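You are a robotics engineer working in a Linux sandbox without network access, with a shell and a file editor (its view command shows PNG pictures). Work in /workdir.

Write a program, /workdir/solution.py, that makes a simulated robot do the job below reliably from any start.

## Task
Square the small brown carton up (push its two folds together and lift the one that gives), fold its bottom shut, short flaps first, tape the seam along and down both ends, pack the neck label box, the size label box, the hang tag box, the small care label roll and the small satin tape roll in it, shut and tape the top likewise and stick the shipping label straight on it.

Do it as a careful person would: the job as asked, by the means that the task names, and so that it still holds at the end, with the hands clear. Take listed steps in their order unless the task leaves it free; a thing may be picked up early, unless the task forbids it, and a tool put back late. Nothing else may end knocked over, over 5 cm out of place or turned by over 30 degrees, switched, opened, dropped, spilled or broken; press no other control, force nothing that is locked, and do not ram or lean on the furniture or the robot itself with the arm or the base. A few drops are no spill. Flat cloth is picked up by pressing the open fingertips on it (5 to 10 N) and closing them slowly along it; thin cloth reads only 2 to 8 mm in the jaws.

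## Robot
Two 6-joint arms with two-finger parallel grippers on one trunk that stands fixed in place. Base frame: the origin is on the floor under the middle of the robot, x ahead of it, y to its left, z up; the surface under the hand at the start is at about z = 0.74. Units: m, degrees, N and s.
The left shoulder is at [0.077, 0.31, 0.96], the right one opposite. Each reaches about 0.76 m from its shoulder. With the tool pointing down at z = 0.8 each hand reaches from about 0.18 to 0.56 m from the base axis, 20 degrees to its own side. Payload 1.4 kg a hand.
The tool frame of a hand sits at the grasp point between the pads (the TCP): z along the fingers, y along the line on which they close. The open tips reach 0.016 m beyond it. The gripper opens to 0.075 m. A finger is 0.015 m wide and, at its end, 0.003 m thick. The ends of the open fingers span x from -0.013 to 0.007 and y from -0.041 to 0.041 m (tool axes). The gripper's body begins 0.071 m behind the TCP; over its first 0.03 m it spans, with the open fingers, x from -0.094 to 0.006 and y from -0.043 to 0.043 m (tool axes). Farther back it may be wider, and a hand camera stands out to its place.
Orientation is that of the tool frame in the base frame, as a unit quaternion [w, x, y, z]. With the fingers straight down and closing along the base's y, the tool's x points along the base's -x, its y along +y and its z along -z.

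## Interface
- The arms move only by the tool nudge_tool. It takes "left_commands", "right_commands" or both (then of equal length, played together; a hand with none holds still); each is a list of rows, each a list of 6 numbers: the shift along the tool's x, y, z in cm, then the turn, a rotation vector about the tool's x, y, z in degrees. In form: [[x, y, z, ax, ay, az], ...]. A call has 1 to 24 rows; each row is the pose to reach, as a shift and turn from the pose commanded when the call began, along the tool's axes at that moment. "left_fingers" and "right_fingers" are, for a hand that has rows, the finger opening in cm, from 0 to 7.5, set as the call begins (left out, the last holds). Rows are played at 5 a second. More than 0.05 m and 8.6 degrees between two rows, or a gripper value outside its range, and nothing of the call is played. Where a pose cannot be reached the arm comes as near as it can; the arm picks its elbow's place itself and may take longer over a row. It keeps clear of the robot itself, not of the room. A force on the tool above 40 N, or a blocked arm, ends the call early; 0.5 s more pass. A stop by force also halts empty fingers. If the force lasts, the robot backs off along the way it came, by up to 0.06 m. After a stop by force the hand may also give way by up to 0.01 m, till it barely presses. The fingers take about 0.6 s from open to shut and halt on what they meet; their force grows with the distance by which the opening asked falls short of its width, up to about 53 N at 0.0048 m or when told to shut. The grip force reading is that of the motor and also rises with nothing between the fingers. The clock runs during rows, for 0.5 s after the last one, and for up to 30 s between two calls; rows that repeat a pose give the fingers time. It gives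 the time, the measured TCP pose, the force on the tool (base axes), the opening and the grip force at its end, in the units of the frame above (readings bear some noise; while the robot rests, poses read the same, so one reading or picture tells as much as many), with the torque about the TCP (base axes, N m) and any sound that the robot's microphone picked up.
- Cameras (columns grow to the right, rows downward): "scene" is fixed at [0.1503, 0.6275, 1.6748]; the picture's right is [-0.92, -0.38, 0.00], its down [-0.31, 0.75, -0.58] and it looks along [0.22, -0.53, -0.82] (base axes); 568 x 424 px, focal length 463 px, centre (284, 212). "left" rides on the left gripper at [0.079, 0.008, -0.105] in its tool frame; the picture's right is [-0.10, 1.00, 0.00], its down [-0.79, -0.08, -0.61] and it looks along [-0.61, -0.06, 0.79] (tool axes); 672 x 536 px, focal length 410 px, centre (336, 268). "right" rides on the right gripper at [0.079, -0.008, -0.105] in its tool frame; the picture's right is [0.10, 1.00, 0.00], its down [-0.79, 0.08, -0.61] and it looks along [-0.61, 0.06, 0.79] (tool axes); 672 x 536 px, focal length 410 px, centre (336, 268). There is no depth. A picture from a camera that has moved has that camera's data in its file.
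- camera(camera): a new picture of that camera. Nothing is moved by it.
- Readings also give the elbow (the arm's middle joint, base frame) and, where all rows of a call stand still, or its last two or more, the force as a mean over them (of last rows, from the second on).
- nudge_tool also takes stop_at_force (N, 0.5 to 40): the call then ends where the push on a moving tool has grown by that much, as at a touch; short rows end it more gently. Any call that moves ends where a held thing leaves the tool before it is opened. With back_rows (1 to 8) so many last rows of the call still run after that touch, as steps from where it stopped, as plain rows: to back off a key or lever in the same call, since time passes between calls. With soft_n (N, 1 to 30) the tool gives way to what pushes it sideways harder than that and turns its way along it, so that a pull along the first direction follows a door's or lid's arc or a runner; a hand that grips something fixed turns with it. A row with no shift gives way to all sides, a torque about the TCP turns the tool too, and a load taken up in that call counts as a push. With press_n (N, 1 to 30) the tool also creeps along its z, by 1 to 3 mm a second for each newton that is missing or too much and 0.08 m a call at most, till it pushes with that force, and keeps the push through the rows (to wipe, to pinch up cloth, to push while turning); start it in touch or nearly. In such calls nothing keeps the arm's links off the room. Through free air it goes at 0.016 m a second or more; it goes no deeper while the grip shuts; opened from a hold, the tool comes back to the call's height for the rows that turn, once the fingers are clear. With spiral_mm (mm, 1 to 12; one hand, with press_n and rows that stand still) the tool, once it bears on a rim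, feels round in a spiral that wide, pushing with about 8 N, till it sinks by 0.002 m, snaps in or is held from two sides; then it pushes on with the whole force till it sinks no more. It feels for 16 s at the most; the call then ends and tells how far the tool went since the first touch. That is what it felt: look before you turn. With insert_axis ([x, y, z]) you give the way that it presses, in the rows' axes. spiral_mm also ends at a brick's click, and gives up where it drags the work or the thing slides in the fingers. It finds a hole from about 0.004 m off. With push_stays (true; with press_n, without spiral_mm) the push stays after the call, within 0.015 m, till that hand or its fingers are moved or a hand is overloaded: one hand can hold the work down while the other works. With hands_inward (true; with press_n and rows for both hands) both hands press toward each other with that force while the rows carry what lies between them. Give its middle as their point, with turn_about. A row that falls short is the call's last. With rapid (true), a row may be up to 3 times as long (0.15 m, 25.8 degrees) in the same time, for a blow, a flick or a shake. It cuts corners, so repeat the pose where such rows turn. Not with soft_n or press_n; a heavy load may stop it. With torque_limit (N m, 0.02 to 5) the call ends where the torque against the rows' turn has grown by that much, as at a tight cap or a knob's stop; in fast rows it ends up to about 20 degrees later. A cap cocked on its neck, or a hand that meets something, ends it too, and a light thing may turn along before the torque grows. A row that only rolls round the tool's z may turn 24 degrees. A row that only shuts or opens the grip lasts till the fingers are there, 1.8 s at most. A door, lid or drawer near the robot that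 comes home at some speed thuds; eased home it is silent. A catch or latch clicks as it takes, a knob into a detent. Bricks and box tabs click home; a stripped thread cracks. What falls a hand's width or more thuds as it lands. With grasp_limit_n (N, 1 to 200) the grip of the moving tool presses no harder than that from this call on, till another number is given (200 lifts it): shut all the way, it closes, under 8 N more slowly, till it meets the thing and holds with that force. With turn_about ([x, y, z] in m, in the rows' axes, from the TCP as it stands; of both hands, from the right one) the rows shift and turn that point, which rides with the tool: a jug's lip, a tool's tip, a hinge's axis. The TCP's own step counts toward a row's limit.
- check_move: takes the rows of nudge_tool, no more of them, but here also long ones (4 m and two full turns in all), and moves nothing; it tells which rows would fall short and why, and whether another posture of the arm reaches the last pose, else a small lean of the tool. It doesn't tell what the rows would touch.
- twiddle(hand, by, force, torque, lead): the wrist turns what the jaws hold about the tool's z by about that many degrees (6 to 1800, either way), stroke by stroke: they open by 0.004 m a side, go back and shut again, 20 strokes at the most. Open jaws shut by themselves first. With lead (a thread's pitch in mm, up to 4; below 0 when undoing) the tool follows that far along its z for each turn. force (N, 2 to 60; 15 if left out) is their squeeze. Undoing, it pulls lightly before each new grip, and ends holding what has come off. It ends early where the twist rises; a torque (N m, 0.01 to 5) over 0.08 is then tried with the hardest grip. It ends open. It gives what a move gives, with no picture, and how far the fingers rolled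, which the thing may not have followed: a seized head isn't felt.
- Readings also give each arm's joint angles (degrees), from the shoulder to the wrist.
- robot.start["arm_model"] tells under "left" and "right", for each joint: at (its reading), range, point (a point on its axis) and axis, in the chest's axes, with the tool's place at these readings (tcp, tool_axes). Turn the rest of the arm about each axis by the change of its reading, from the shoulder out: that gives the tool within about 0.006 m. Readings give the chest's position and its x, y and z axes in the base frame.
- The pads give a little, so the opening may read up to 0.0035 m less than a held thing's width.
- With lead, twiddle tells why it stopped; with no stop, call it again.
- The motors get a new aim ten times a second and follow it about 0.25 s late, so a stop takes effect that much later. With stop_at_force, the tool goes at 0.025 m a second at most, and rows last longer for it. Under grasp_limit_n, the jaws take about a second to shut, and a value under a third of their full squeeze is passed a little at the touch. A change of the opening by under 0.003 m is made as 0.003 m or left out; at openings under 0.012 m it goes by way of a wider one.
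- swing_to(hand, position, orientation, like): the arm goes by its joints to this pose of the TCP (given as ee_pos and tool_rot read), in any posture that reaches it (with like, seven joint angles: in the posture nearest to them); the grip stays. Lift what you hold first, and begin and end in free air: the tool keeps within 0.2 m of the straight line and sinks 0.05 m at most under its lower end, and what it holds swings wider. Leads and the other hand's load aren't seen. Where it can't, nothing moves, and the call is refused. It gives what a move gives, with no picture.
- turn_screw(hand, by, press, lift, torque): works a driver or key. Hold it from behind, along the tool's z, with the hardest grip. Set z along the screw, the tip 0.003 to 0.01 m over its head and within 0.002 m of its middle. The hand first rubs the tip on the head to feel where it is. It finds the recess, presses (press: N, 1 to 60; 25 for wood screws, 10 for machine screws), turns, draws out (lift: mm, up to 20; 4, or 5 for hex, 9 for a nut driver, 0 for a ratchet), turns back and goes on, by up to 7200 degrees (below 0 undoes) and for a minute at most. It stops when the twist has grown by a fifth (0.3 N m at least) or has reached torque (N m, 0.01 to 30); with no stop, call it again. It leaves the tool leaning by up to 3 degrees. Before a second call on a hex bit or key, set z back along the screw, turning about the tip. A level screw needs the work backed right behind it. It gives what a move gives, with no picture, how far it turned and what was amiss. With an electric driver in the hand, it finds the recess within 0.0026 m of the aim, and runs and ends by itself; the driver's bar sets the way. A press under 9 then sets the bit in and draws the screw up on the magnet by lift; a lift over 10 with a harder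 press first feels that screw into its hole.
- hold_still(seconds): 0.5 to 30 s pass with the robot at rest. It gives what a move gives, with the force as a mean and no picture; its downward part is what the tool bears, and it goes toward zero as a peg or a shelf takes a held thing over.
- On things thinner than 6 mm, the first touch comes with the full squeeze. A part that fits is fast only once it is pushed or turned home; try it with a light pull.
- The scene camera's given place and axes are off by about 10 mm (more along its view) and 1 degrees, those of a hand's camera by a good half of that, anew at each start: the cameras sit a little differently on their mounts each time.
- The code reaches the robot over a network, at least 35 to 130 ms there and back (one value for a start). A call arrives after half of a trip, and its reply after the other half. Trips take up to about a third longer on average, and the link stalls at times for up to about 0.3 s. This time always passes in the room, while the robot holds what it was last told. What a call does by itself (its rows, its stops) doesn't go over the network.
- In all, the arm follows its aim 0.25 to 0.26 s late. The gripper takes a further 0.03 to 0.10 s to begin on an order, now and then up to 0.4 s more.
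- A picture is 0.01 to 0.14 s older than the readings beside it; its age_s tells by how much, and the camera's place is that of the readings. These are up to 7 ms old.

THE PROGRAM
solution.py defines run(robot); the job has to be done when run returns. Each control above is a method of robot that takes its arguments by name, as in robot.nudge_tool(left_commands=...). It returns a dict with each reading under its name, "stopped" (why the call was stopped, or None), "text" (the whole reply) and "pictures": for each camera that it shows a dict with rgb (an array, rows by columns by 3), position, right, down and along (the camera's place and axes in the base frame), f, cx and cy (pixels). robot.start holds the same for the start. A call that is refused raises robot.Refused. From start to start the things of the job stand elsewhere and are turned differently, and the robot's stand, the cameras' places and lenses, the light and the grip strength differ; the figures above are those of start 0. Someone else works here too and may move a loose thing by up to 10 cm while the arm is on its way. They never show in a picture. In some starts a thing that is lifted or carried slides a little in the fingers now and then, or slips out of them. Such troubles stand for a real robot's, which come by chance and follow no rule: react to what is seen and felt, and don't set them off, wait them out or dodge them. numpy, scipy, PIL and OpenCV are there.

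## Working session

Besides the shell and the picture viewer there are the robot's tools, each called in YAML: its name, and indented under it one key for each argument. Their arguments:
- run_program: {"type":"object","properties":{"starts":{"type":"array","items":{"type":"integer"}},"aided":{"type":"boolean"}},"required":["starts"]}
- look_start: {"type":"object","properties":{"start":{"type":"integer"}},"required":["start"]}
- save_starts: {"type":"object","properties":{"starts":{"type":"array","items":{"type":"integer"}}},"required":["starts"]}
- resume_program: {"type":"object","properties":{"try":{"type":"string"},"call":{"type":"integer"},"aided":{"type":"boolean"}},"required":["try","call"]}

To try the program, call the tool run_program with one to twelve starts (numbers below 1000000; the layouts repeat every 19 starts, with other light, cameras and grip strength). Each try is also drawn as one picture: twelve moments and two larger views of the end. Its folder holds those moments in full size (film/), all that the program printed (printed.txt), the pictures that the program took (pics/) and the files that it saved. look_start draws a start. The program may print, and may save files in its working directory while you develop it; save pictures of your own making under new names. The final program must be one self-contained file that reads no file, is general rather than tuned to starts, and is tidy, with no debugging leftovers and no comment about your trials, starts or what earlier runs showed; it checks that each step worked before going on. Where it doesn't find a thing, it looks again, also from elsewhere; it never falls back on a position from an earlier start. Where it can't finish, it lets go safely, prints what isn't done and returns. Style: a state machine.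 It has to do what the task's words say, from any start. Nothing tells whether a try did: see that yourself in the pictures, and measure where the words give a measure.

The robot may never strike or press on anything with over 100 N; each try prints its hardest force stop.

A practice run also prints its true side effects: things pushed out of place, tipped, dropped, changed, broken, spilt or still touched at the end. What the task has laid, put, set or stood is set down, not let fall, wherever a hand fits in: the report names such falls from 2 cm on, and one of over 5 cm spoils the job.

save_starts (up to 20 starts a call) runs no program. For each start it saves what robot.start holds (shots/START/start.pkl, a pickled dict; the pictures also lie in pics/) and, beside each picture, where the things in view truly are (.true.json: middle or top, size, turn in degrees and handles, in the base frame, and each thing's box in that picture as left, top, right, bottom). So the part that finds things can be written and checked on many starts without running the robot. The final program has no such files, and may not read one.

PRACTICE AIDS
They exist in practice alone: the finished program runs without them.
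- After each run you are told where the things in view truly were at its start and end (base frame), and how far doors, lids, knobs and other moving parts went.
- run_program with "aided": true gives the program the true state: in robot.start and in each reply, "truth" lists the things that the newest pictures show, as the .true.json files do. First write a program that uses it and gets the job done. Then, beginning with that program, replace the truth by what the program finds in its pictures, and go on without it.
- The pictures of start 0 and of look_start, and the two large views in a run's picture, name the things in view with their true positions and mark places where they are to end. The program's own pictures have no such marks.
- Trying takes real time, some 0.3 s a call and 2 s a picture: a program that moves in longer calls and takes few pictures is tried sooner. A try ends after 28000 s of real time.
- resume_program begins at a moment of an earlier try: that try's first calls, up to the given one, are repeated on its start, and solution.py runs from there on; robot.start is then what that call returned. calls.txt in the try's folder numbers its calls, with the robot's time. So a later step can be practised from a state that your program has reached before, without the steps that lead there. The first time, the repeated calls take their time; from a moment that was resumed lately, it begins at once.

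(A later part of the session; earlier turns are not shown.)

```bash
cd /workdir; cat dev/plan.py dev/gun.py dev/exp046.py
```

```text
from ctl import *
import time
def chain(side, Q):
    """Tool frames and link points for many joint vectors at once."""
    s = 1 if side == 'left' else -1
    q = rad(np.atleast_2d(Q)); zero = 0*q[:,0]
    r = np.stack([np.cos(q[:,0]), -s*np.sin(q[:,0]), zero], 1); n = np.stack([-r[:,1], r[:,0], zero], 1)
    d = lambda a: r*np.sin(a)[:,None] + EZ*np.cos(a)[:,None]
    a = q[:,1:4].sum(1); S = V(0.06, s*0.3, 0.96) + L0*r; E = S + L1*d(q[:,1]); F = E + L2*d(q[:,1]+q[:,2]-rad(BEND))
    u, w = d(a), d(a+math.pi/2); W = F + L3*u
    b = (s*(q[:,4]-math.pi/2))[:,None]; z = u*np.cos(b) + n*np.sin(b)
    c = (-s*q[:,5])[:,None]; x = w*np.cos(c) + np.cross(z, w)*np.sin(c)
    return np.stack([x, np.cross(z, x), z], 2), W + LA*z + LB*x, S, E, F, W, w, n
def hand_balls(w):
    g = w*500; B = []
    for s in (1, -1):
        B += [(x, s*(g+y), z, r) for x,y,z,r in ((1.5,1.5,13,4.5),(0,2.5,5,6),(-1,3.5,-5,7),(-13,3.5,-5,7),(-3,6,-20,9),(-24,6,-20,9),(-6,10,-36,12),(-36,10,-36,12),(-8,14,-53,14),(-36,14,-53,14),(-62,14,-55,14),(-84,14,-58,13))]
    B += [(x, y, -77, 15) for x in (-83,-58,-32,-7) for y in (-32,-11,11,32)]
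    B += [(-44, 0, z, 31) for z in (-112,-135,-158,-180)] + [(83,0,-122,21)] + [(x,0,-125,11) for x in (0,20,40,60)]
    return np.array(B, float)/1000
def balls(arm, Q, w, held=None):
    R, p, S, E, F, W, wv, n = chain(arm.h, np.atleast_2d(Q)+arm.off)
    H = hand_balls(w) if held is None else np.vstack([hand_balls(w), held])
    X = [np.einsum('nij,kj->nki', R, H[:,:3]) + p[:,None]]
    links = [(W-wv*t, .032) for t in (.045, .075)] + [(F-wv*.06+n*t, .036) for t in (-.015, .015)]
    links += [(E+(F-wv*.06-E)*t, .036) for t in np.linspace(0,.85,6)] + [(S+(E-S)*t, .042) for t in (.45,.65,.85)]
    X = np.concatenate(X+[np.stack([c for c,_ in links], 1)], 1)
    return X@arm.B[:3,:3].T + arm.B[:3,3], np.r_[H[:,3], [r for _,r in links]]
ROOM={'table':(pose(np.eye(3),V(.6,0,.69)),V(.5,.9,.05)),'platform':(pose(np.eye(3),V(0,0,.825)),V(.167,.45,.035)),'mast':(pose(np.eye(3),V(-.045,0,1.2)),V(.025,.025,.35))}
def box_gaps(X, r, boxes):
    """Gap between each posture's balls and each box: (postures, boxes)."""
    out = []
    for T, half in boxes:
        d = np.abs((X-T[:3,3])@T[:3,:3]) - half
        out.append((np.sqrt((np.maximum(d,0)**2).sum(2)) + np.minimum(d.max(2),0) - r).min(1))
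    return np.stack(out, 1)
def ball_gap(X, r, Y, ry):
    d2 = (X**2).sum(-1)[...,None] + (Y**2).sum(-1)[...,None,:] - 2*X@np.swapaxes(Y,-1,-2)
    return (np.sqrt(np.maximum(d2,0)) - r[:,None] - ry).min((-1,-2))
REACH = V(.45,.45,.35,.25,.22,.1)*math.pi/180
def dense(qs, step=.012):
    out = [qs[0]]
    for a,b in zip(qs, qs[1:]):
        n = math.ceil(np.linalg.norm((b-a)*REACH)/step + 1e-9); out += [a+(b-a)*(i+1)/n for i in range(n)]
    return np.array(out)
def plan(arm, q0, q1, w, boxes, other=None, held=None, keep=.025, rng=np.random.default_rng(1), patience=1500):
    def gaps(Q):
        X, r = balls(arm, Q, w, held); g = box_gaps(X, r, boxes)
        return (g if other is None else np.c_[g, ball_gap(X, r, *other)]), X
    ends, XE = gaps(np.array([q0, q1]))
    def free(a, b):
        g, X = gaps(dense([a, b]))
        far = np.linalg.norm(X[:,None]-XE[None], axis=3).max(2)
        return np.all(g >= np.minimum(keep, (ends[None] - .003 + .2*far[:,:,None]).min(1)))
    if free(q0, q1): return [q0, q1]
    lo = np.maximum(LO+3, np.minimum(q0,q1)-V(35,45,45,50,45,60)); hi = np.minimum(HI-3, np.maximum(q0,q1)+V(35,45,45,50,45,60)); lo[2] = max(lo[2], BEND+14)
    trees = [([q0],[-1]), ([q1],[-1])]
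    def grow(tree, q, limit):
        i = int(np.argmin(np.linalg.norm((np.array(tree[0])-q)*REACH, axis=1)))
        while True:
            d = q-tree[0][i]; L = np.linalg.norm(d*REACH); new = q if L < .06 else tree[0][i] + d*.06/L
            if not free(tree[0][i], new): return False
            tree[0].append(new); tree[1].append(i); i = len(tree[0])-1; limit -= 1
            if L < .06 or limit == 0: return True
    for k in range(patience):
        A, B = trees[k%2], trees[1-k%2]
        if grow(A, rng.uniform(lo, hi), 2) and grow(B, A[0][-1], -1): break
    else: return None
    def back(tree):
        i, out = len(tree[0])-1, []
        while i >= 0: out.append(tree[0][i]); i = tree[1][i]
        return out
    way = back(trees[0])[::-1] + back(trees[1])[1:]
    for k in range(40):
        if len(way) < 3: break
        i, j = sorted(rng.uniform(0, len(way)-1, 2))
        if int(i) == int(j): continue
        a, b = (way[int(t)] + (way[int(t)+1]-way[int(t)])*(t%1) for t in (i, j))
        if free(a, b): way = way[:int(i)+1] + [a, b] + way[int(j)+1:]
    return way
def paced(side, way, speed=1.):
    """Joint rows along the way, evenly spaced at a step that a row allows."""
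    Q = dense(way, .004); R, p = chain(side, Q)[:2]
    turn = deg(np.arccos(np.clip((np.einsum('nij,nij->n', R[1:], R[:-1])-1)/2, -1, 1)))
    t = np.r_[0, np.cumsum(np.maximum(np.maximum(np.linalg.norm(np.diff(p,axis=0),axis=1)/.042, turn/7.6), np.abs(np.diff(Q,axis=0)).max(1)/9)+1e-9)]/speed
    n = math.ceil(t[-1]+.6); ts = np.minimum(np.arange(1, n+1)/(n-.6), 1)*t[-1]
    return list(np.column_stack([np.interp(ts, t, Q[:,j]) for j in range(6)]))
def travel(b, boxes, left=None, right=None, lf=None, rf=None, speed=1., **kw):
    t0=time.process_time()
    boxes = list({**ROOM, **boxes}.values()); G = {h:b.arm[h].ik(T) for h,T in (('left',left),('right',right)) if T is not None}
    for h in G:
        if G[h] is None or b.arm[h].margin(b.arm[h].fk(G[h]))<-1: raise RuntimeError(f'{h} unreachable {G[h]}')
    W = {h:max(b.w[h], f or 0) for h,f in (('left',lf),('right',rf))}; held = {h:getattr(b.arm[h],'held',None) for h in SIDES}
    for order in (list(G), list(G)[::-1]):
        now = {h:b.arm[h].aim for h in SIDES}; rows = {}
        for h in order:
            o = SIDES[h=='left']; Y, ry = balls(b.arm[o], now[o], W[o], held[o])
            if len(G) == 2 and not rows and ball_gap(*balls(b.arm[h], G[h], W[h], held[h]), Y[0], ry)[0] < .02: break
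            way = plan(b.arm[h], now[h], G[h], W[h], boxes, (Y[0], ry), held[h])
            if way is None: break
            rows[h] = paced(h, way, speed); now[h] = G[h]
        else: break
    else: raise RuntimeError('no way')
    if len(order) == 2:
        h, o = order; pad = lambda Q, n: Q + [Q[-1]]*(n-len(Q))
        for delay in range(0, len(rows[h])+3, 2):
            A, B = rows[h], [b.arm[o].aim]*delay + rows[o]; n = max(len(A), len(B)); A, B = pad(A, n), pad(B, n)
            g = ball_gap(*balls(b.arm[h], A, W[h], held[h]), *balls(b.arm[o], B, W[o], held[o]))
            if g.min() >= min(.04, g[0]-.003, g[-1]-.003): break
        rows = {h:A, o:B}
    if time.process_time()-t0>1: print('plan took',round(time.process_time()-t0,1))
    return b.joints(rows, lf, rf, **kw)
def solve(arm, R, p):
    """Joint angles and the room to the nearest joint limit for many tool poses at once."""
    s = 1 if arm.h == 'left' else -1; I = inv(arm.B)
    R = I[:3,:3]@R; p = p@I[:3,:3].T + I[:3,3]; x, z = R[...,0], R[...,2]
    W = p - LA*z - LB*x - V(0.06, s*0.3, 0.96)
    x, z = np.broadcast_to(x, W.shape), np.broadcast_to(z, W.shape)
    yaw = np.arctan2(W[...,1], W[...,0]); c, sn = np.cos(yaw), np.sin(yaw)
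    b = np.arcsin(np.clip(z[...,1]*c - z[...,0]*sn, -1, 1)); a = np.arctan2(z[...,0]*c + z[...,1]*sn, z[...,2]) % (2*math.pi)
    fr = np.hypot(W[...,0], W[...,1]) - L0 - L3*np.sin(a); fz = W[...,2] - L3*np.cos(a)
    e = np.arccos(np.clip((fr*fr + fz*fz - L1*L1 - L2*L2)/(2*L1*L2), -1, 1))
    q2 = np.arctan2(fr, fz) - np.arctan2(L2*np.sin(e), L1 + L2*np.cos(e))
    w = np.stack([c*np.cos(a), sn*np.cos(a), -np.sin(a)], -1)
    q6 = -s*np.arctan2((x*np.cross(z, w)).sum(-1), (x*w).sum(-1))
    q = deg(np.stack([-s*yaw, q2, e + rad(BEND), a - q2 - e - rad(BEND), math.pi/2 + s*b, q6], -1)) - arm.off
    return q, np.minimum(np.minimum(q-LO, HI-q).min(-1), deg(e)-12)
def turns(axis, angles): return Rot.from_rotvec(np.outer(rad(np.atleast_1d(angles)), unit(axis))).as_matrix()
def leans(z0, most, step=12, spin=20):
    """Tool orientations whose z lies within an angle of z0."""
    F = frame(z0, V(-1,.01,.02)); out = []
    for t in np.arange(0, most+.1, step):
        for u in np.arange(0, 360, 360/max(1, round(360*math.sin(rad(t))/step))):
            out.append(F@rot(V(math.cos(rad(u)), math.sin(rad(u)), 0), t)@turns(EZ, np.arange(0, 360, spin)))
    return np.concatenate(out)
def rate(arm, Rs, tips, boxes, w=0, least=6):
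    """For tool orientations held along the tip points: joint angles, joint room, gap to the boxes."""
    p = np.array(tips)[None] - (Rs@V(.001,0,.017))[:,None]
    q, m = solve(arm, Rs[:,None], p); m = m.min(1); ok = m > least; q, m = q[ok], m[ok]; g = np.full(len(q), .05)
    for k in range(len(tips)):
        X, r = balls(arm, q[:,k], w); far = np.r_[[False]*2, [True]*10, [False]*2, [True]*(len(r)-14)]
        g = np.minimum(g, box_gaps(X[:,far], r[far], list(ROOM.values())+list(boxes[k].values())).min(1))
    return Rs[ok], q, m, g
def pair(b, Rs, tips, boxes, w=0, cost=None, top=60):
    C = {}
    for h in SIDES:
        R, q, m, g = rate(b.arm[h], Rs, tips[h], boxes, w); sc = np.minimum(m, 25)/25 + np.minimum(g, .012)/.006 - (cost(h, R) if cost else 0)
        i = np.argsort(-sc)[:top]; C[h] = R[i], q[i], sc[i], m[i], g[i]
    G = np.full((len(C['left'][0]), len(C['right'][0])), .04)
    for k in range(len(boxes)):
        X, r = balls(b.arm['left'], C['left'][1][:,k], w); Y, ry = balls(b.arm['right'], C['right'][1][:,k], w)
        G = np.minimum(G, [ball_gap(x, r, Y, ry) for x in X])
    i, j = np.unravel_index(np.argmax(C['left'][2][:,None] + C['right'][2] + G/.015), G.shape)
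    print('pair', [(C[h][0][k][:,2].round(2), C[h][0][k][:,0].round(2), round(C[h][3][k]), round(C[h][4][k]*1000)) for h,k in zip(SIDES,(i,j))], round(G[i,j]*1000))
    return {'left':C['left'][0][i], 'right':C['right'][0][j]}
from steps import *
ROLLER=V(.1415,-.0505,0)
GRIP=pose(np.diag([1.,-1,-1]),V(-.037,-.019,-.005))
def gun_balls(G=GRIP):
    B=[(.038+.03*math.cos(a),.008+.03*math.sin(a),0,.03) for a in np.arange(0,6.28,1.05)]+[(.1415,-.0505,z,.014) for z in (-.015,.015)]+[(.12,-.03,0,.028)]+[(x,-.019,0,.02) for x in (-.14,-.11,-.08,-.05)]
    B=np.array(B); I=inv(G); B[:,:3]=B[:,:3]@I[:3,:3].T+I[:3,3]; return B
def gun_of(b): t=b.truth['red tape gun']; return pose(rot(EZ,t['yaw']),t['centre'])
def take_gun(b,G,boxes,turn=55):
    arm=b.arm['right']; F=G@pose(rot(EY,-12)@np.diag([-1.,1,-1]),V(-.085,-.019,-.003))
    travel(b,boxes,right=shift(F,EZ*.06),rf=.05); b.go(right=F,step=.015); b.play(right=[F]*4,rf=0); b.show('forward',['right'])
    D=pose(rot(EZ,turn),F[:3,3])@pose(np.eye(3),-F[:3,3]); F2=D@F
    b.go(right=[shift(F,EZ*.02),shift(F2,EZ*.02)],step=.01); b.wait(.5); b.show('turned',['right']); lag(b,['right'])
    b.go(right=F2,step=.01); b.play(right=[F2]*3,rf=.05); b.go(right=shift(F2,EZ*.06)); G2=D@G; T=G2@GRIP
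    print('margin',arm.margin(T),arm.ik(T))
    travel(b,{**boxes,'gun':(G2,V(.155,.063,.03))},right=shift(T,EZ*.07)); b.pic('right'); print(b.truth.get('red tape gun'),G2[:3,3],deg(math.atan2(G2[1,0],G2[0,0])))
    b.go(right=T,step=.015); b.play(right=[T]*4,rf=0); b.show('flipped',['right']); arm.held=gun_balls()
    b.go(right=shift(T,EZ*.07),step=.015); b.wait(.5); b.show('lifted',['right']); lag(b,['right']); b.pic('right'); print(b.truth.get('red tape gun'),(b.T['right']@inv(GRIP))[:3,3])
def gun_at(s,Y,Z,th,X=0.,z0=TZ+.127+.054):
    c,n=math.cos(rad(th)),math.sin(rad(th)); R=rot(EZ,s[2])@np.column_stack([V(0,-n,-c),V(0,-c,n),-EX])
    return pose(R,local(s,X,Y,Z,z0)-R@ROLLER)@GRIP
def roller(b,s,z0=TZ+.127+.054):
    G=shift(b.T['right'],-b.fix)@inv(GRIP); p=rot(EZ,-s[2])@(G[:3,:3]@ROLLER+G[:3,3]-local(s,0,0,0,z0)); gx=rot(EZ,-s[2])@G[:3,0]
    t=b.truth.get('red tape gun'); e=(V(*t['centre'])-G[:3,3])*1000 if 'red tape gun' in b.seen else V(0)
    print('    roller',(p*1000).round(),'th',round(deg(math.atan2(-gx[1],-gx[2]))),'F',(rot(EZ,-s[2])@force(b,'right')).round(1),'true-model',e.round())
def roll(b,s,ways,step=.012,turn=5,**kw):
    """ways: (Y,Z,theta,FY,FZ)"""
    W=[]
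    for p,q in zip(ways,ways[1:]):
        p,q=np.array(p,float),np.array(q,float); n=math.ceil(max(np.linalg.norm((q-p)[:2])/step,abs(q-p)[2]/turn,1)); W+=[p+(q-p)*(i+1)/n for i in range(n)]
    Ts=[shift(gun_at(s,*w[:3]),b.fix) for w in W]; F=[rot(EZ,s[2])@V(0,w[3],w[4]) for w in W]; r=(inv(GRIP)@np.r_[ROLLER,1])[:3]
    return b.play(right=Ts,rp=[np.r_[f,np.cross(T[:3,:3]@r,f)] for T,f in zip(Ts,F)],**kw)
def anchor(b,s,W,z0=TZ+.181):
    la,ra=b.arm['left'],b.arm['right']; Y,ry=balls(ra,np.array([ra.ik(gun_at(s,*w[:3],z0=z0)) for w in W]),.022,ra.held); Rs=leans(-EZ,66,11,20); best=(-9,)
    for Ya in (-.03,.03,.08):
        p=local(s,.056,Ya,0,z0); R,q,m,g=rate(la,Rs,[p],[lump(s,z0-TZ)],least=10)
        if not len(q): continue
        X,r=balls(la,q[:,0],0); G=np.min([ball_gap(X,r,y,ry) for y in Y],0); sc=np.minimum(G,.03)/.01+np.minimum(g,.006)/.003+np.minimum(m,25)/25-R[:,2,2]; i=np.argmax(sc)
        if sc[i]>best[0]: best=(sc[i],tip(R[i],p),Ya,G[i],g[i],m[i],rot(EZ,-s[2])@R[i])
    print('anchor',best[2:]); return best[1]
import sys; sys.path.insert(0,'/workdir/dev')
from gun import *
def run(robot):
    b=resume(robot,'045_start7',154); s=(.411,-.018,45,90); arm=b.arm['right']; arm.held=gun_balls(); arm.load=(.45,V(.062,-.01,0)); b.fix=V(.002,.002,.007)
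    W=[(.10,.012,54,0,-5),(.112,.012,54,0,-3),(.130,.004,54,0,0),(.130,-.010,54,0,0),(.1255,-.010,54,-4.5,-1),(.1255,-.05,54,-4.5,0),(.1255,-.05,54,0,0),(.145,-.05,54,0,0),(.17,.05,20,0,0)]
    B={**things(b),**lump(s,.181)}; B.pop('red tape gun')
    for i,j in ((0,3),(3,4),(4,5),(5,8)):
        roll(b,s,W[i:j+1],step=.007); flaps(b,str(W[j])); roller(b,s)
    b.go(left=shift(b.goal('left'),EZ*.02),lp=[EZ*0])
    travel(b,B,left=view(b,'left',local(s,0,.11,.04),rot(EZ,45)@V(0,-.85,-.5),.26),right=gun_at(s,-.2,.06,0),lf=.075); b.pic('left')
```

```bash
cd /workdir; cat dev/steps.py; cat solution.py; cat dev/dry.py
```

```text
from ctl import *
TZ=.74
def at(C): return lambda a,b,z:(C@V(a,b,z,1))[:3]
def flat(b):
    c=b.truth['c']; return pose(rot(EZ,c['yaw']),c['centre'][:2]+[TZ])
def grasp_rot(b,h,p,yaw,rounds=False,lift=.05):
    best=None
    for y in (range(-90,91,15) if rounds else (yaw,yaw+180)):
        for pitch in range(-20,46,5):
            for skew in (0,-10,10,-20,20,-30,30):
                R=rot(EZ,y)@rot(EX,skew)@down(0,pitch)
                m=min(b.arm[h].margin(pose(R,p+V(0,0,z))) for z in (0,lift))
                c=abs(pitch)+3*abs(skew)-2*min(m,15)+.05*abs((y+180)%360-180)
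                if m>4 and (best is None or c<best[0]): best=(c,R)
    return None if best is None else best[1]
def move_good(b,h,name,to,yaw):
    t=b.truth[name]; rnd='roll' in name; p=V(*t['centre']); p[2]=TZ+.024
    R=grasp_rot(b,h,p,t['yaw'],rnd); T=pose(R,p); k='lf' if h=='left' else 'rf'
    b.jgo(**{h:shift(T,V(0,0,.05)-R[:,2]*.02),k:.075}); b.go(**{h:[shift(T,-R[:,2]*.03),T]},step=.02)
    b.play(**{h:[T]*5,k:0.},grasp_limit_n=15); b.show(name,[h])
    D=pose(rot(EZ,yaw-t['yaw']) if not rnd else np.eye(3),V(0,0,0))@pose(R,V(0,0,0)); D[:3,3]=to[0],to[1],p[2]+.002
    b.go(**{h:shift(T,V(0,0,.05))}); b.jgo(**{h:shift(D,V(0,0,.05))}); b.go(**{h:D},step=.02)
    b.play(**{h:[D]*2,k:.075},grasp_limit_n=200); b.go(**{h:shift(D,V(0,0,.06))})
def drag(b,C,D,f=7):
    def hands(C,z):
        P=at(C); y=deg(math.atan2(C[1,0],C[0,0]))+90
        return tip(down(y,15,-10),P(-.02,0,z+.001)),tip(down(y,15,10),P(.17,0,z+.003))
    L,R=hands(C,.06); b.jgo(left=L,right=R,lf=0,rf=0)
    L,R=hands(C,.007); b.go(left=L,right=R,step=.02); b.play(left=[L]*3,right=[R]*3,lp=-EZ*f,rp=-EZ*f); b.show('press')
    W=[hands(X,.007) for X in line(C,D,.015,3)]
    b.play(left=[w[0] for w in W],right=[w[1] for w in W]); b.show('dragged')
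    L,R=hands(D,.06); b.play(left=[b.goal('left')]*2,right=[b.goal('right')]*2,lp=EZ*0,rp=EZ*0); b.go(left=L,right=R)
def square(b):
    C=flat(b); P=at(C); yaw=b.truth['c']['yaw']+90; A=C[:3,0]
    RL=down(yaw,0,-13); RR=down(yaw,0,-8)
    b.jgo(left=tip(RL,P(-.125,0,.04)),right=tip(RR,P(.28,0,.04)),lf=0,rf=0)
    b.go(left=tip(RL,P(-.125,0,.001)),right=tip(RR,P(.275,0,.001)),step=.012)
    b.go(left=tip(RL,P(-.116,0,.001)),right=tip(RR,P(.267,0,.001)),step=.004,lp=A*3,rp=-A*3)
    b.play(left=[b.goal('left')]*8,right=[b.goal('right')]*8,lp=A*25+V(0,0,-1),rp=-A*25); b.carton('sq',())
    def arc(t):
        lean=np.interp(t,[7,30,70,130],[-8,0,12,30]); low=np.interp(t,[2,7,30,70],[.008,.006,.010,.016])
        return tip(down(yaw,0,lean),P(.11+.15*math.cos(rad(t))+np.interp(t,[7,30,70,130],[.006,.005,.004,.012]),0,.0035+.15*math.sin(rad(t))-low))
    def fence(t): return tip(down(yaw,0,-np.interp(t,[20,60,100],[13,30,52])),P(-.115,0,.001))
    t0=2
    for th,f in ((8,25),(14,20),(25,8),(50,2),(100,1)):
        ts=np.arange(th,t0,-(1.5 if th<15 else 3.))[::-1]
        b.play(right=[arc(t) for t in ts],left=[fence(t) for t in ts],rp=-A*f,lp=A*f+V(0,0,-1)); b.show(f'th{th}'); t0=th
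        b.carton(cams=())
def fork(C,t,d=.04,out=0.,pitch=0):
    yaw=deg(math.atan2(C[1,0],C[0,0]))+90; h=rad(t/2); k=d/2/math.tan(h)-.0035/math.sin(h)-out
    return tip(down(yaw,0,90-t/2)@rot(EY,pitch),at(C)(.11+.15*math.cos(rad(t))-k*math.cos(h),0,.0035+.15*math.sin(rad(t))-k*math.sin(h)))
def clamp(h,p,inward,beta,tau=25,cam=1):
    """open fingertips about p on a wall; tool leans by tau from inward toward the direction pitched beta from straight down"""
    s=1 if h=='left' else -1
    fwd=unit(np.cross(EZ,inward)*s); dn=np.cross(fwd,inward)*-s
    dn=dn if dn[2]<0 else -dn
    u=dn*math.cos(rad(beta))+fwd*math.sin(rad(beta))
    R=frame(inward*math.cos(rad(tau))+u*math.sin(rad(tau)),u*cam)
    return pose(R,p-R@V(.006 if cam<0 else -.003,0,.017))
def best(b,h,options):
    """options: lists of poses; returns the list with the largest joint margin"""
    return max(options,key=lambda Ts:min(b.arm[h].margin(T) for T in Ts))
def stand_path(b,h,C,th,x1,y1,g,sp,t0=35):
    P=at(C); yaw=deg(math.atan2(C[1,0],C[0,0]))+90
    c,s=math.cos(rad(th)),math.sin(rad(th)); a=.15*c; hz=.0053+.15*s; DEEP=.03
    p0=P(a,-.127+DEEP,hz)
    R=lambda t,y=yaw:rot(EZ,y)@rot(EY,t)@rot(EZ,g)@frame(EX,EY*sp)
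    Ts=[tip(R(t0),p0+V(-.06,0,.04)),tip(R(t0),p0+V(-.035,-.01,0)),tip(R(t0),p0),tip(R(t0),p0+V(0,0,.045))]
    for t,z in ((42,.24),(60,.275),(80,.265),(93,.245),(93,.222)):
        u=np.interp(t,[35,80],[0,1]); Ts.append(tip(R(t,yaw*(1-u)),V(p0[0]+(x1-p0[0])*u,p0[1]+(y1-p0[1])*u,TZ+z)))
    Ts.append(shift(Ts[-1],-Ts[-1][:3,2]*.05+V(0,0,.005)))
    return Ts
def stand(b,h='right',x1=.425,y1=-.05):
    Ts=best(b,h,[stand_path(b,h,flat(b),b.truth['c left wall']['now'],x1,y1,g,sp) for g in (20,30,40,50) for sp in (1,-1)])
    print([round(b.arm[h].margin(T)) for T in Ts],Ts[-1][:3,:3].round(2)); k=h[0]+'f'
    b.jgo(**{h:Ts[0],k:.06}); b.go(**{h:Ts[1:3]}); b.carton('before',())
    b.play(**{h:line(Ts[2],Ts[3],n=4)+[Ts[3]]*2,k:0.}); b.show('pinched',[h]); b.carton('pinched',())
    b.go(**{h:Ts[4:-2]},step=.02,turn=5); b.carton('up',('left',)); b.show('up',[h])
    b.go(**{h:Ts[-2]},step=.01); b.carton('down',()); b.show('down',[h])
    b.play(**{h:[Ts[-2]]*3,k:.04}); b.go(**{h:Ts[-1]}); b.carton('free',('left','scene'))
from geo import carton_boxes, clear, arms_gap, draw
def upK(x,y,psi): return pose(rot(EZ,psi)@np.column_stack([-EY,-EZ,EX]),V(x,y,TZ+.127))
def standing(b):
    c=b.truth['c']; th=next(b.truth[k]['now'] for k in ('c left wall','c right wall') if k in b.seen); psi=c['yaw']+90
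    p=V(*c['centre'])+rot(EZ,psi)@V(.00175+.075*math.sin(rad(th)),-.075*math.cos(rad(th)),0)
    return p[0],p[1],psi,th
def pinch_pose(h,x,y,psi,th,pitch,depth=.028,along=0.):
    T,half=carton_boxes(upK(x,y,psi),th)[h[0]+'b']; yaw=psi+th-90
    return tip(down(yaw,pitch),T[:3,3]+EZ*(half[1]-depth)+rot(EZ,yaw)@V(along,0,0))
def pinches(s,pitch=35): return {h:pinch_pose(h,*s,pitch) for h in SIDES}
def shear(b,states,pitch=35):
    W=[]
    for s0,s1 in zip(states,states[1:]):
        s0,s1=np.array(s0),np.array(s1); d=np.abs(s1-s0); n=int(max(1,d[0]/.02,d[1]/.02,d[2]/5,abs((s1-s0)[2:].sum())/5))+1
        W+=[pinches(s0+(s1-s0)*(i+1)/n,pitch) for i in range(n)]
    b.play(left=[w['left'] for w in W],right=[w['right'] for w in W])
def grab(b,s):
    P=pinches(s); b.go(**P,step=.015); b.play(left=[P['left']]*4,right=[P['right']]*4,lf=0,rf=0)
def loose(b,w=.04): b.play(left=[b.goal('left')]*3,right=[b.goal('right')]*3,lf=w,rf=w)
from plan import travel, balls, box_gaps, ball_gap, ROOM
def things(b):
    out={}
    for k,t in b.truth.items():
        if 'size' in t and 'centre' in t and k!='c':
            out[k]=(pose(rot(EZ,t['yaw']),t['centre']),V(*t['size'])/2)
    out['feeder']=(pose(rot(EZ,2),V(.7,-.318,.777)),V(.07,.06,.038))
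    out['board']=(pose(np.eye(3),V(.76,0,.9)),V(.1,.25,.16))
    return out
def lump(s,top=.254): return {'carton':(pose(rot(EZ,s[2]),V(s[0],s[1],TZ+top/2)),V(.075*math.sin(rad(s[3]))+.004,.114+.075*abs(math.cos(rad(s[3]))),top/2))}
def short_tip(h,s,phi,lean=18,d=.055,c=-.04,off=.004):
    sg=1 if h=='left' else -1; f=rad(phi); Rz=rot(EZ,s[2])
    p=V(s[0],s[1],TZ+.127+.0465)+Rz@V(c,sg*(.11175-d*math.sin(f)+off*math.cos(f)),d*math.cos(f)+off*math.sin(f))
    return tip(down(s[2],0,-sg*lean),p)
def shorts(b,s,a0,a1,step=7,**k):
    A=np.linspace(a0,a1,2+int(abs(a1-a0)/step))[1:]
    b.play(**{h:[short_tip(h,s,a,**k) for a in A] for h in SIDES})
def flaps(b,tag=''):
    print(f'#{b.calls} {tag} t={b.t}',b.truth['c']['centre'],b.truth['c']['yaw'],b.truth['c']['tilt'],' '.join(f"{k.split()[1][0]+k.split()[2][0]}={b.truth[k]['now']:.1f}" for k in sorted(b.seen) if 'now' in b.truth[k]))
from plan import solve, turns, leans, rate, pair
def long_tip(s,side,phi,a=0.,d=.055,off=.004):
    f=rad(phi)
    return V(s[0],s[1],TZ+.127+.0505)+rot(EZ,s[2])@V(side*(.07675-d*math.sin(f)+off*math.cos(f)),-a,d*math.cos(f)+off*math.sin(f))
def longs(b,s,top=95,sf=85):
    side={'left':1,'right':-1}; aa={'left':-.002,'right':.002}
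    A=[-18,0,30,60,90]
    R=pair(b,leans(-EZ,60),{h:[long_tip(s,side[h],a,aa[h]) for a in A] for h in SIDES},[carton_boxes(upK(*s[:3]),s[3],{'lb':sf,'rb':sf,'fb':max(a,0)+5,'bb':max(a,0)+5}) for a in A],cost=lambda h,R:1+R[:,2,2])
    P=lambda a:{h:tip(R[h],long_tip(s,side[h],a,aa[h])) for h in SIDES}
    travel(b,{**things(b),**carton_boxes(upK(*s[:3]),s[3],{'lb':sf,'rb':sf})},**P(-18),lf=0,rf=0); flaps(b,'beside')
    def sweep(a0,a1,step=7):
        W=[P(a) for a in np.linspace(a0,a1,2+int(abs(a1-a0)/step))[1:]]; b.play(**{h:[w[h] for w in W] for h in SIDES})
    return sweep
STRADDLE=[(.045,.045,40,0),(.045,.015,40,0),(.045,-.013,40,6),(.015,-.013,38,24),(-.015,-.013,31,45),(-.036,-.013,19,72),(-.044,-.017,9,92)]
def straddle(s,c,z,p,lam=15,sp=1,a=.06,w=.075,z0=TZ+.127+.0505):
    Rz=rot(EZ,s[2]); R0=Rz@rot(EY,-p); R=R0@rot(EX,-lam)@frame(-EZ,-EY*sp)
    return tip(R,V(s[0],s[1],z0)+Rz@V(c,a,z)+R0@EX*(w/2+.0015))
def flap_tip(s,name,phi,along=0.,d=.06,off=.004,z0=TZ+.127):
    """point on the outside of a flap and its inward normal; name in l r f b"""
    o={'l':EY,'r':-EY,'f':-EX,'b':EX}[name]; f=rad(phi); Rz=rot(EZ,s[2]); short=name in 'lr'
    hinge=o*(.11175 if short else .07675)+EZ*(.0465 if short else .0505)+(EX if short else -EY)*along
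    u=-o*math.sin(f)+EZ*math.cos(f); n=-o*math.cos(f)-EZ*math.sin(f)
    return V(s[0],s[1],z0)+Rz@(hinge+u*d-n*off),Rz@n
def folder(b,s,names,angles,others,alongs=(0,0),d=.06,torque=.2,z0=TZ+.127,most=55):
    N=dict(zip(SIDES,names)); AL=dict(zip(SIDES,alongs)); K=upK(*s[:3]); K[2,3]=z0
    bx=lambda a:carton_boxes(K,90,{**others,**{n+'b':max(a,others.get(n+'b',0))+4 for n in names}})
    R=pair(b,leans(-EZ,most,11,15),{h:[flap_tip(s,N[h],a,AL[h],d,z0=z0)[0] for a in angles] for h in SIDES},[bx(a) for a in angles],cost=lambda h,R:2*(1+R[:,2,2]))
    P=lambda a:{h:tip(R[h],flap_tip(s,N[h],a,AL[h],d,z0=z0)[0]) for h in SIDES}
    travel(b,{**things(b),**bx(0)},**P(angles[0]),lf=0,rf=0); flaps(b,'beside')
    def sweep(a0,a1,step=6,torque=torque,rest=0):
        A=np.linspace(a0,a1,2+int(abs(a1-a0)/step))[1:]; W=[P(a) for a in A]
        F={h:[flap_tip(s,N[h],a)[1]*torque/d*np.clip((a-rest)/15,0,1) for a in A] for h in SIDES}
        b.play(**{h:[w[h] for w in W] for h in SIDES},lp=F['left'],rp=F['right'])
    return sweep
def force(b,h):
    a=b.arm[h]; qc=ik(h,a.cmd); e=qc-b.q[h]; e=e-a.band(b.q[h])*a.dir
    J=jac(h,b.q[h]+a.off); v=b.T[h][:3,2]*.017; Jt=J[:3]+np.cross(J[3:].T,v).T
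    w=1/(KP*a.band(b.q[h])); return np.linalg.lstsq(Jt.T*w[:,None],rad(e)*KP*w,rcond=None)[0]
def lag(b,hands=SIDES): print('   ',[(force(b,h).round(1),((b.T[h]-b.goal(h))[:3,3]*1000).round()) for h in hands])
def pick(b,h,Rs,tips,boxes,others=None,w=0,cost=None,wo=0):
    R,q,m,g=rate(b.arm[h],Rs,tips,boxes,w); G=np.full(len(q),.04); o=SIDES[h=='left']
    for k,T in enumerate(others or []):
        if T is None: continue
        Y,ry=balls(b.arm[o],b.arm[o].ik(T),wo); G=np.minimum(G,ball_gap(*balls(b.arm[h],q[:,k],w),Y[0],ry))
    i=np.argmax(np.minimum(m,25)/25+np.minimum(g,.012)/.006+G/.015-(cost(R) if cost else 0))
    print('pick',h,R[i][:,2].round(2),R[i][:,0].round(2),round(m[i]),round(g[i]*1000),round(G[i]*1000)); return R[i]
def local(s,X,Y,Z,z0=TZ+.127): return V(s[0],s[1],z0)+rot(EZ,s[2])@V(X,Y,Z)
def bridge(s,up,X=-.022,lean=37,z0=TZ+.127):
    l=rad(lean); return tip(rot(EZ,s[2])@rot(EY,-np.interp(up,[0,.05],[2,10]))@frame(V(0,math.sin(l),-math.cos(l)),EY),local(s,X,.058,.0465+up,z0))
def shut(b,s,z0=TZ+.127,e='b'):
    K=upK(*s[:3]); K[2,3]=z0; bx=lambda sf,bk,fr:carton_boxes(K,90,{'lb':sf,'rb':sf,'bb':bk,'fb':fr})
    D=lambda a:np.interp(a,[0,45,92],[.068,.056,.054]); away=lambda n:lambda R:4*np.abs(R[:,:,2]@flap_tip(s,n,0)[1]-.6)+(1+R[:,2,2])
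    A=[-20,0,25,50,92]; H=ramp(s,'l',103,31,6,-.017,z0=z0); H1=shift(ramp(s,'l',103,31,14,-.025,z0=z0),EZ*.06); b.go(right=H,step=.01,rp=-EZ*3.5); flaps(b,'bridge'); lag(b)
    RL=pick(b,'left',leans(-EZ,66,11,15),[flap_tip(s,'b',a,0,D(a),z0=z0)[0] for a in A],[bx(95,max(a,0)+4,0) for a in A],[H,H,H,H,None],cost=away('b'))
    PL=lambda a:tip(RL,flap_tip(s,'b',a,0,D(a),z0=z0)[0])
    print('bridge margin',b.arm['right'].margin(H),b.arm['right'].margin(H1),clear(b.arm['right'],b.arm['right'].ik(H),0,bx(95,45,0)))
    travel(b,{**things(b),**bx(65,0,0)},left=PL(-20),lf=0); flaps(b,'beside')
    def sweep(h,P,n,a0,a1,hold,share):
        A=np.linspace(a0,a1,2+int(abs(a1-a0)/6))[1:]; o=SIDES[h=='left']
        F=[flap_tip(s,n,a)[1]*np.interp(a,[0,18],[0,.3])/D(a) for a in A]
        b.play(**{h:[P(a) for a in A],h[0]+'p':F,o:[b.goal(o)],o[0]+'p':[-EZ*hold-f*V(1,1,0)*share for f in F]}); flaps(b,f'{n}{a1}'); lag(b)
    for a0,a1 in ((-20,15),(15,32),(32,48)): sweep('left',PL,'b',a0,a1,3.5,.3)
    b.pic('scene'); W=np.linspace(48,62,4)[1:]; b.play(right=line(H,H1,n=3),left=[PL(a) for a in W],rp=[EZ*0],lp=flap_tip(s,'b',62)[1]*5); flaps(b,'up'); lag(b)
    if b.truth['c back bottom flap']['now']<25 and b.calls>1 and not os.environ.get('DRY'): return
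    A=[-20,0,30,60,92]; RR=pick(b,'right',leans(-EZ,66,11,15),[flap_tip(s,'f',a,0,D(a),z0=z0)[0] for a in A],[bx(92,92,max(a,0)+4) for a in A],[PL(93)]*5,cost=away('f'))
    PR=lambda a:tip(RR,flap_tip(s,'f',a,0,D(a),z0=z0)[0])
    travel(b,{**things(b),**bx(85,60,0)},right=PR(-20)); flaps(b,'round')
    sweep('left',PL,'b',62,93,0,0)
    for a0,a1 in ((-20,30),(30,60),(60,93)): sweep('right',PR,'f',a0,a1,8,.5)
    b.wait(7); flaps(b,'held'); b.pic('scene')
    A=np.linspace(93,30,7)[1:]; b.play(left=[PL(a) for a in A],right=[PR(a) for a in A],lp=[EZ*0],rp=[EZ*0]); flaps(b,'free')
def ramp(s,n,a,lean=30,pitch=None,X=None,e=.021,z0=TZ+.127):
    sg=1 if n=='l' else -1; l=rad(lean)
    R=rot(EZ,s[2])@rot(EY,-pitch)@frame(V(0,sg*math.sin(l),-math.cos(l)),EY*sg); a0=43+lean
    p=flap_tip(s,n,min(a,a0),X,.0765,.002,z0)[0]-R@(V(-.003,0,.017)+e*V(-.677,0,-.736))
    if a>a0: p=p+flap_tip(s,n,a,X,.0765-e,.002,z0)[0]-flap_tip(s,n,a0,X,.0765-e,.002,z0)[0]
    return pose(R,p)
def ramp_force(s,n,a,tq=.22):
    g=np.interp(a,[0,60,90],[14,20,0]); n0=flap_tip(s,n,0)[1]
    return (n0*math.sin(rad(g))-EZ*math.cos(rad(g)))*np.interp(a,[0,20,45,110],[2.5,5,3.5,3.5])*tq/.22
def shortflaps(b,s,z0=TZ+.127,top=112):
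    K=upK(*s[:3]); K[2,3]=z0; bx=lambda l,r:carton_boxes(K,90,{'lb':l,'rb':r}); arm=b.arm['right']
    for n in 'rl':
        if n=='r': P=lambda a:ramp(s,n,a,26,np.interp(a,[0,100],[24,12]),.01,z0=z0); end=top
        else: P=lambda a:ramp(s,n,a,np.interp(a,[60,92],[30,37]),np.interp(a,[0,80],[18,3]),np.interp(a,[0,1],[-.02,-.02]),z0=z0); end=98
        B=bx(0,0 if n=='r' else 62)
        print([(round(arm.margin(P(a))),clear(arm,arm.ik(P(a)),0,bx(*((0,a) if n=='r' else (a,90))),.004)) for a in (0,40,70,end)])
        travel(b,{**things(b),**B},right=shift(P(0),EZ*.018),rf=0); flaps(b,'above'); b.go(right=P(0),step=.009,rp=-EZ*2); flaps(b,'on'); lag(b,['right'])
        for a0,a1 in ((0,18),(18,40),(40,70),(70,end)):
            W=np.linspace(a0,a1,2+int((a1-a0)/7))[1:]
            b.play(right=[P(a) for a in W],rp=[ramp_force(s,n,a)*(1.7 if n=='l' and a>75 else 1) for a in W]); flaps(b,f'{n}{a1}'); lag(b,['right'])
        if n=='r':
            b.wait(3); b.play(right=[P(a) for a in (100,88,76,64,52,40)],rp=[EZ*0]); flaps(b,'free'); s=standing(b)

def ramp2(s,n,a,lean,pitch,along,e=.021,z0=TZ+.127):
    o={'l':EY,'r':-EY,'f':-EX,'b':EX}[n]; fw=EX if n in 'lr' else -EY; l=rad(lean)
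    R=rot(np.cross(-EZ,fw),pitch)@frame(o*math.sin(l)-EZ*math.cos(l),o); side=-np.sign(R[2,1])*min(1,pitch/10)
    d=V(-.677,.13*side,-.736); c=V(-.003,.003*side,.017)+e*d; w=R@d; a0=90-deg(math.atan2(w[2],-w@o)); R=rot(EZ,s[2])@R
    p=flap_tip(s,n,min(a,a0),along,.0765,.002,z0)[0]-R@c
    if a>a0: k=.0765-e*math.hypot(w[2],w@o); p=p+flap_tip(s,n,a,along,k,.002,z0)[0]-flap_tip(s,n,a0,along,k,.002,z0)[0]
    return pose(R,p)
def long_force(s,n,a):
    g=np.interp(a,[0,50,90],[18,22,0]); n0=flap_tip(s,n,0)[1]
    return (n0*math.sin(rad(g))-EZ*math.cos(rad(g)))*np.interp(a,[0,14,40,70,93],[4,8.5,5.5,5.5,7])
def shut2(b,s,z0=TZ+.127,AL=-.085):
    K=upK(*s[:3]); K[2,3]=z0; bx=lambda sf,bk,fr:carton_boxes(K,90,{'lb':sf,'rb':sf,'bb':bk,'fb':fr}); arm=b.arm['left']
    H=ramp(s,'l',101,31,6,-.017,z0=z0); H1=shift(ramp(s,'l',103,31,20,-.04,z0=z0),EZ*.09+rot(EZ,s[2])@V(0,-.03,0)); b.go(right=H,step=.01,rp=-EZ*3.5); flaps(b,'bridge')
    for n in 'bf':
        P=lambda a:ramp2(s,n,a,17,np.interp(a,[0,60],[40,40]),AL if n=='b' else -.04,z0=z0)
        B=lambda a:bx(95,a,0) if n=='b' else bx(88,55,a)
        print([(round(arm.margin(P(a))),clear(arm,arm.ik(P(a)),0,B(a),.005),round(1000*arms_gap(arm,arm.ik(P(a)),0,b.arm['right'],b.arm['right'].aim,0))) for a in (-5,25,48,70,92)])
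        a0=round(b.truth[f"c {'back' if n=='b' else 'front'} bottom flap"]['now'])
        travel(b,{**things(b),**B(a0)},left=shift(P(a0),EZ*.018),lf=0); b.go(left=P(a0),step=.009,lp=-EZ*3); flaps(b,'on'); lag(b)
        for a0,a1 in ((a0,15),(15,30),(30,46),(46,62),(62,93)):
            W=np.linspace(a0,a1,2+int((a1-a0)/7))[1:]; extra=dict(right=line(H,H1,n=3),rp=[EZ*0]) if (n,a0)==('b',46) else {}
            b.play(left=[P(a) for a in W],lp=[long_force(s,n,a) for a in W],**extra); flaps(b,f'{n}{a1}'); lag(b)
            if a1==46 and b.truth[f"c {'back' if n=='b' else 'front'} bottom flap"]['now']<20 and not os.environ.get('DRY'): return
        if n=='b': travel(b,{**things(b),**B(90)},right=pose(down(-10,30),V(.42,-.33,.98)))
        b.wait(4); b.play(left=[P(a) for a in (82,70,58,46,36)],lp=[EZ*0]); flaps(b,'free'); s=standing(b); K=upK(*s[:3]); K[2,3]=z0
def straddle2(s,X,Y,Z,pitch=40,z0=TZ+.127,w=.075):
    """open left gripper across the seam; X is the place of the front fingertip"""
    return tip(down(s[2]-90,pitch),local(s,X+w/2+.0015,Y,.0505+Z,z0))
def shut3(b,s,z0=TZ+.127,AL=-.07):
    K=upK(*s[:3]); K[2,3]=z0; bx=lambda sf,bk,fr:carton_boxes(K,90,{'lb':sf,'rb':sf,'bb':bk,'fb':fr}); arm=b.arm['left']; ra=b.arm['right']
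    H=tip(rot(EZ,s[2])@rot(EY,-38)@rot(EX,30)@down(),local(s,.035,-.09,.0535,z0))
    print(ra.margin(H),clear(ra,ra.ik(H),0,bx(90,90,0)),clear(ra,ra.ik(H),0,bx(90,90,50)))
    travel(b,{**things(b),**bx(90,88,0)},right=shift(H,EZ*.025)); b.go(right=H,step=.008); b.play(right=[H]*2,rp=-EZ*8); flaps(b,'anchor'); lag(b)
    b.go(left=shift(b.goal('left'),EZ*.04),lp=[EZ*0]); flaps(b,'off'); s=standing(b); K=upK(*s[:3]); K[2,3]=z0
    n='f'; P=lambda a:ramp2(s,n,a,17,40,AL,z0=z0); B=lambda a:bx(90,90,a)
    print([(round(arm.margin(P(a))),clear(arm,arm.ik(P(a)),0,B(a),.005),round(1000*arms_gap(arm,arm.ik(P(a)),0,ra,ra.aim,0))) for a in (-5,25,48,70,92)])
    travel(b,{**things(b),**B(0)},left=shift(P(0),EZ*.018),lf=0); b.go(left=P(0),step=.009,lp=-EZ*3); flaps(b,'on'); lag(b)
    for a0,a1 in ((0,20),(20,46),(46,93)):
        W=np.linspace(a0,a1,2+int((a1-a0)/7))[1:]
        b.play(left=[P(a) for a in W],lp=[long_force(s,n,a) for a in W]); flaps(b,f'{n}{a1}'); lag(b)
    b.wait(4); b.play(left=[P(a) for a in (82,70,58,46,36)],lp=[EZ*0]); flaps(b,'free'); s=standing(b); K=upK(*s[:3]); K[2,3]=z0
    d=.0378; S=lambda a:straddle2(s,-.07675+d*math.sin(rad(a))-.003*math.cos(rad(a)),.03,d*math.cos(rad(a))+.003*math.sin(rad(a)),z0=z0)
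    print([(round(arm.margin(S(a))),clear(arm,arm.ik(S(a)),.075,B(max(a,52)),.005),round(1000*arms_gap(arm,arm.ik(S(a)),.075,ra,ra.aim,0))) for a in (35,50,70,90)])
    travel(b,{**things(b),**B(48)},left=shift(S(45),EZ*.02),lf=.075); W=np.linspace(45,90,7)
    b.play(left=[S(a) for a in W],lp=[flap_tip(s,'f',a)[1]*np.interp(a,[45,90],[1,9]) for a in W]); flaps(b,'straddle'); lag(b)
    b.play(left=[S(90)]*3,lp=-EZ*14,right=line(H,shift(H,EZ*.04),n=3),rp=[EZ*0]); flaps(b,'alone'); lag(b); b.pic('left')
import sys; sys.path.insert(0,'/workdir/dev')
from gun import *
def run(robot):
    b=resume(robot,'045_start7',154); s=(.411,-.018,45,90); arm=b.arm['right']; arm.held=gun_balls(); arm.load=(.45,V(.062,-.01,0)); b.fix=V(.002,.002,.007)
    W=[(.10,.012,54,0,-5),(.112,.012,54,0,-3),(.130,.004,54,0,0),(.130,-.010,54,0,0),(.1255,-.010,54,-4.5,-1),(.1255,-.05,54,-4.5,0),(.1255,-.05,54,0,0),(.145,-.05,54,0,0),(.17,.05,20,0,0)]
    B={**things(b),**lump(s,.181)}; B.pop('red tape gun')
    for i,j in ((0,3),(3,4),(4,5),(5,8)):
        roll(b,s,W[i:j+1],step=.007); flaps(b,str(W[j])); roller(b,s)
    b.go(left=shift(b.goal('left'),EZ*.02),lp=[EZ*0])
    travel(b,B,left=view(b,'left',local(s,0,.11,.04),rot(EZ,45)@V(0,-.85,-.5),.26),right=gun_at(s,-.2,.06,0),lf=.075); b.pic('left')
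"""python3 dev/dry.py [RUN CALL] : runs solution.py on an ideal fake robot (truth frozen)."""
import sys,os,runpy; sys.path.insert(0,'/workdir/dev')
from base0 import *
import json,glob
class Fake:
    class Refused(Exception): pass
    def __init__(s,run=None,call=None):
        s.t=0; s.w={h:.075 for h in SIDES}; s.truth=[]
        if run:
            st=pickle.load(open(f'/workdir/runs/{run}/st/{call}.pkl','rb')); s.T={h:st[h][0] for h in SIDES}; s.truth=list(st['truth'].values()); s.w=dict(st['meas'][4])
        else:
            st=pickle.load(open('/workdir/shots/7/start.pkl','rb')); s.T={h:pose(q2R(st[h+'_tool_rot']),st[h+'_ee_pos']) for h in SIDES}
            for f in glob.glob('/workdir/shots/7/pics/*.true.json'):
                d=json.load(open(f)); s.truth+=d if isinstance(d,list) else d.get('things',d)
        s.start=s.reply()
    def reply(s):
        r=dict(time_s=round(s.t,1),stopped=None,text='',truth=s.truth)
        for h in SIDES:
            r.update({h+'_ee_pos':s.T[h][:3,3],h+'_tool_rot':R2q(s.T[h][:3,:3]),h+'_joint angles':np.insert(ik(h,s.T[h]),2,0),h+'_wrist_force':[0,0,0],h+'_moment':[0,0,0],h+'_grip_width':s.w[h],h+'_grasp_force':0})
        return r
    def nudge_tool(s,**k):
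        for h in SIDES:
            if h+'_commands' in k:
                x=k[h+'_commands'][-1]; s.T[h]=s.T[h]@pose(Rot.from_rotvec(rad(x[3:])).as_matrix(),np.array(x[:3])/100); n=len(k[h+'_commands'])
            if h+'_fingers' in k: s.w[h]=k[h+'_fingers']/100
        s.t+=n*.2+.6; return s.reply()
    def swing_to(s,hand,position,orientation): s.T[hand]=pose(q2R(orientation),position); s.t+=1; return s.reply()
    def hold_still(s,seconds): s.t+=seconds; return s.reply()
    def camera(s,camera): return dict(truth=s.truth,pictures={camera:dict(rgb=np.zeros((536,672,3),'u1'),right=EX,down=EY,along=EZ,position=EZ,f=410)})
os.makedirs('/workdir/tmp/dry',exist_ok=True); os.chdir('/workdir/tmp/dry')
if '-q' in sys.argv: sys.argv.remove('-q'); sys.stdout=open(os.devnull,'w')
R=Fake(*sys.argv[1:3]); runpy.run_path('/workdir/solution.py')['run'](R); print('dry ok, t=',R.t,file=sys.stderr)
```

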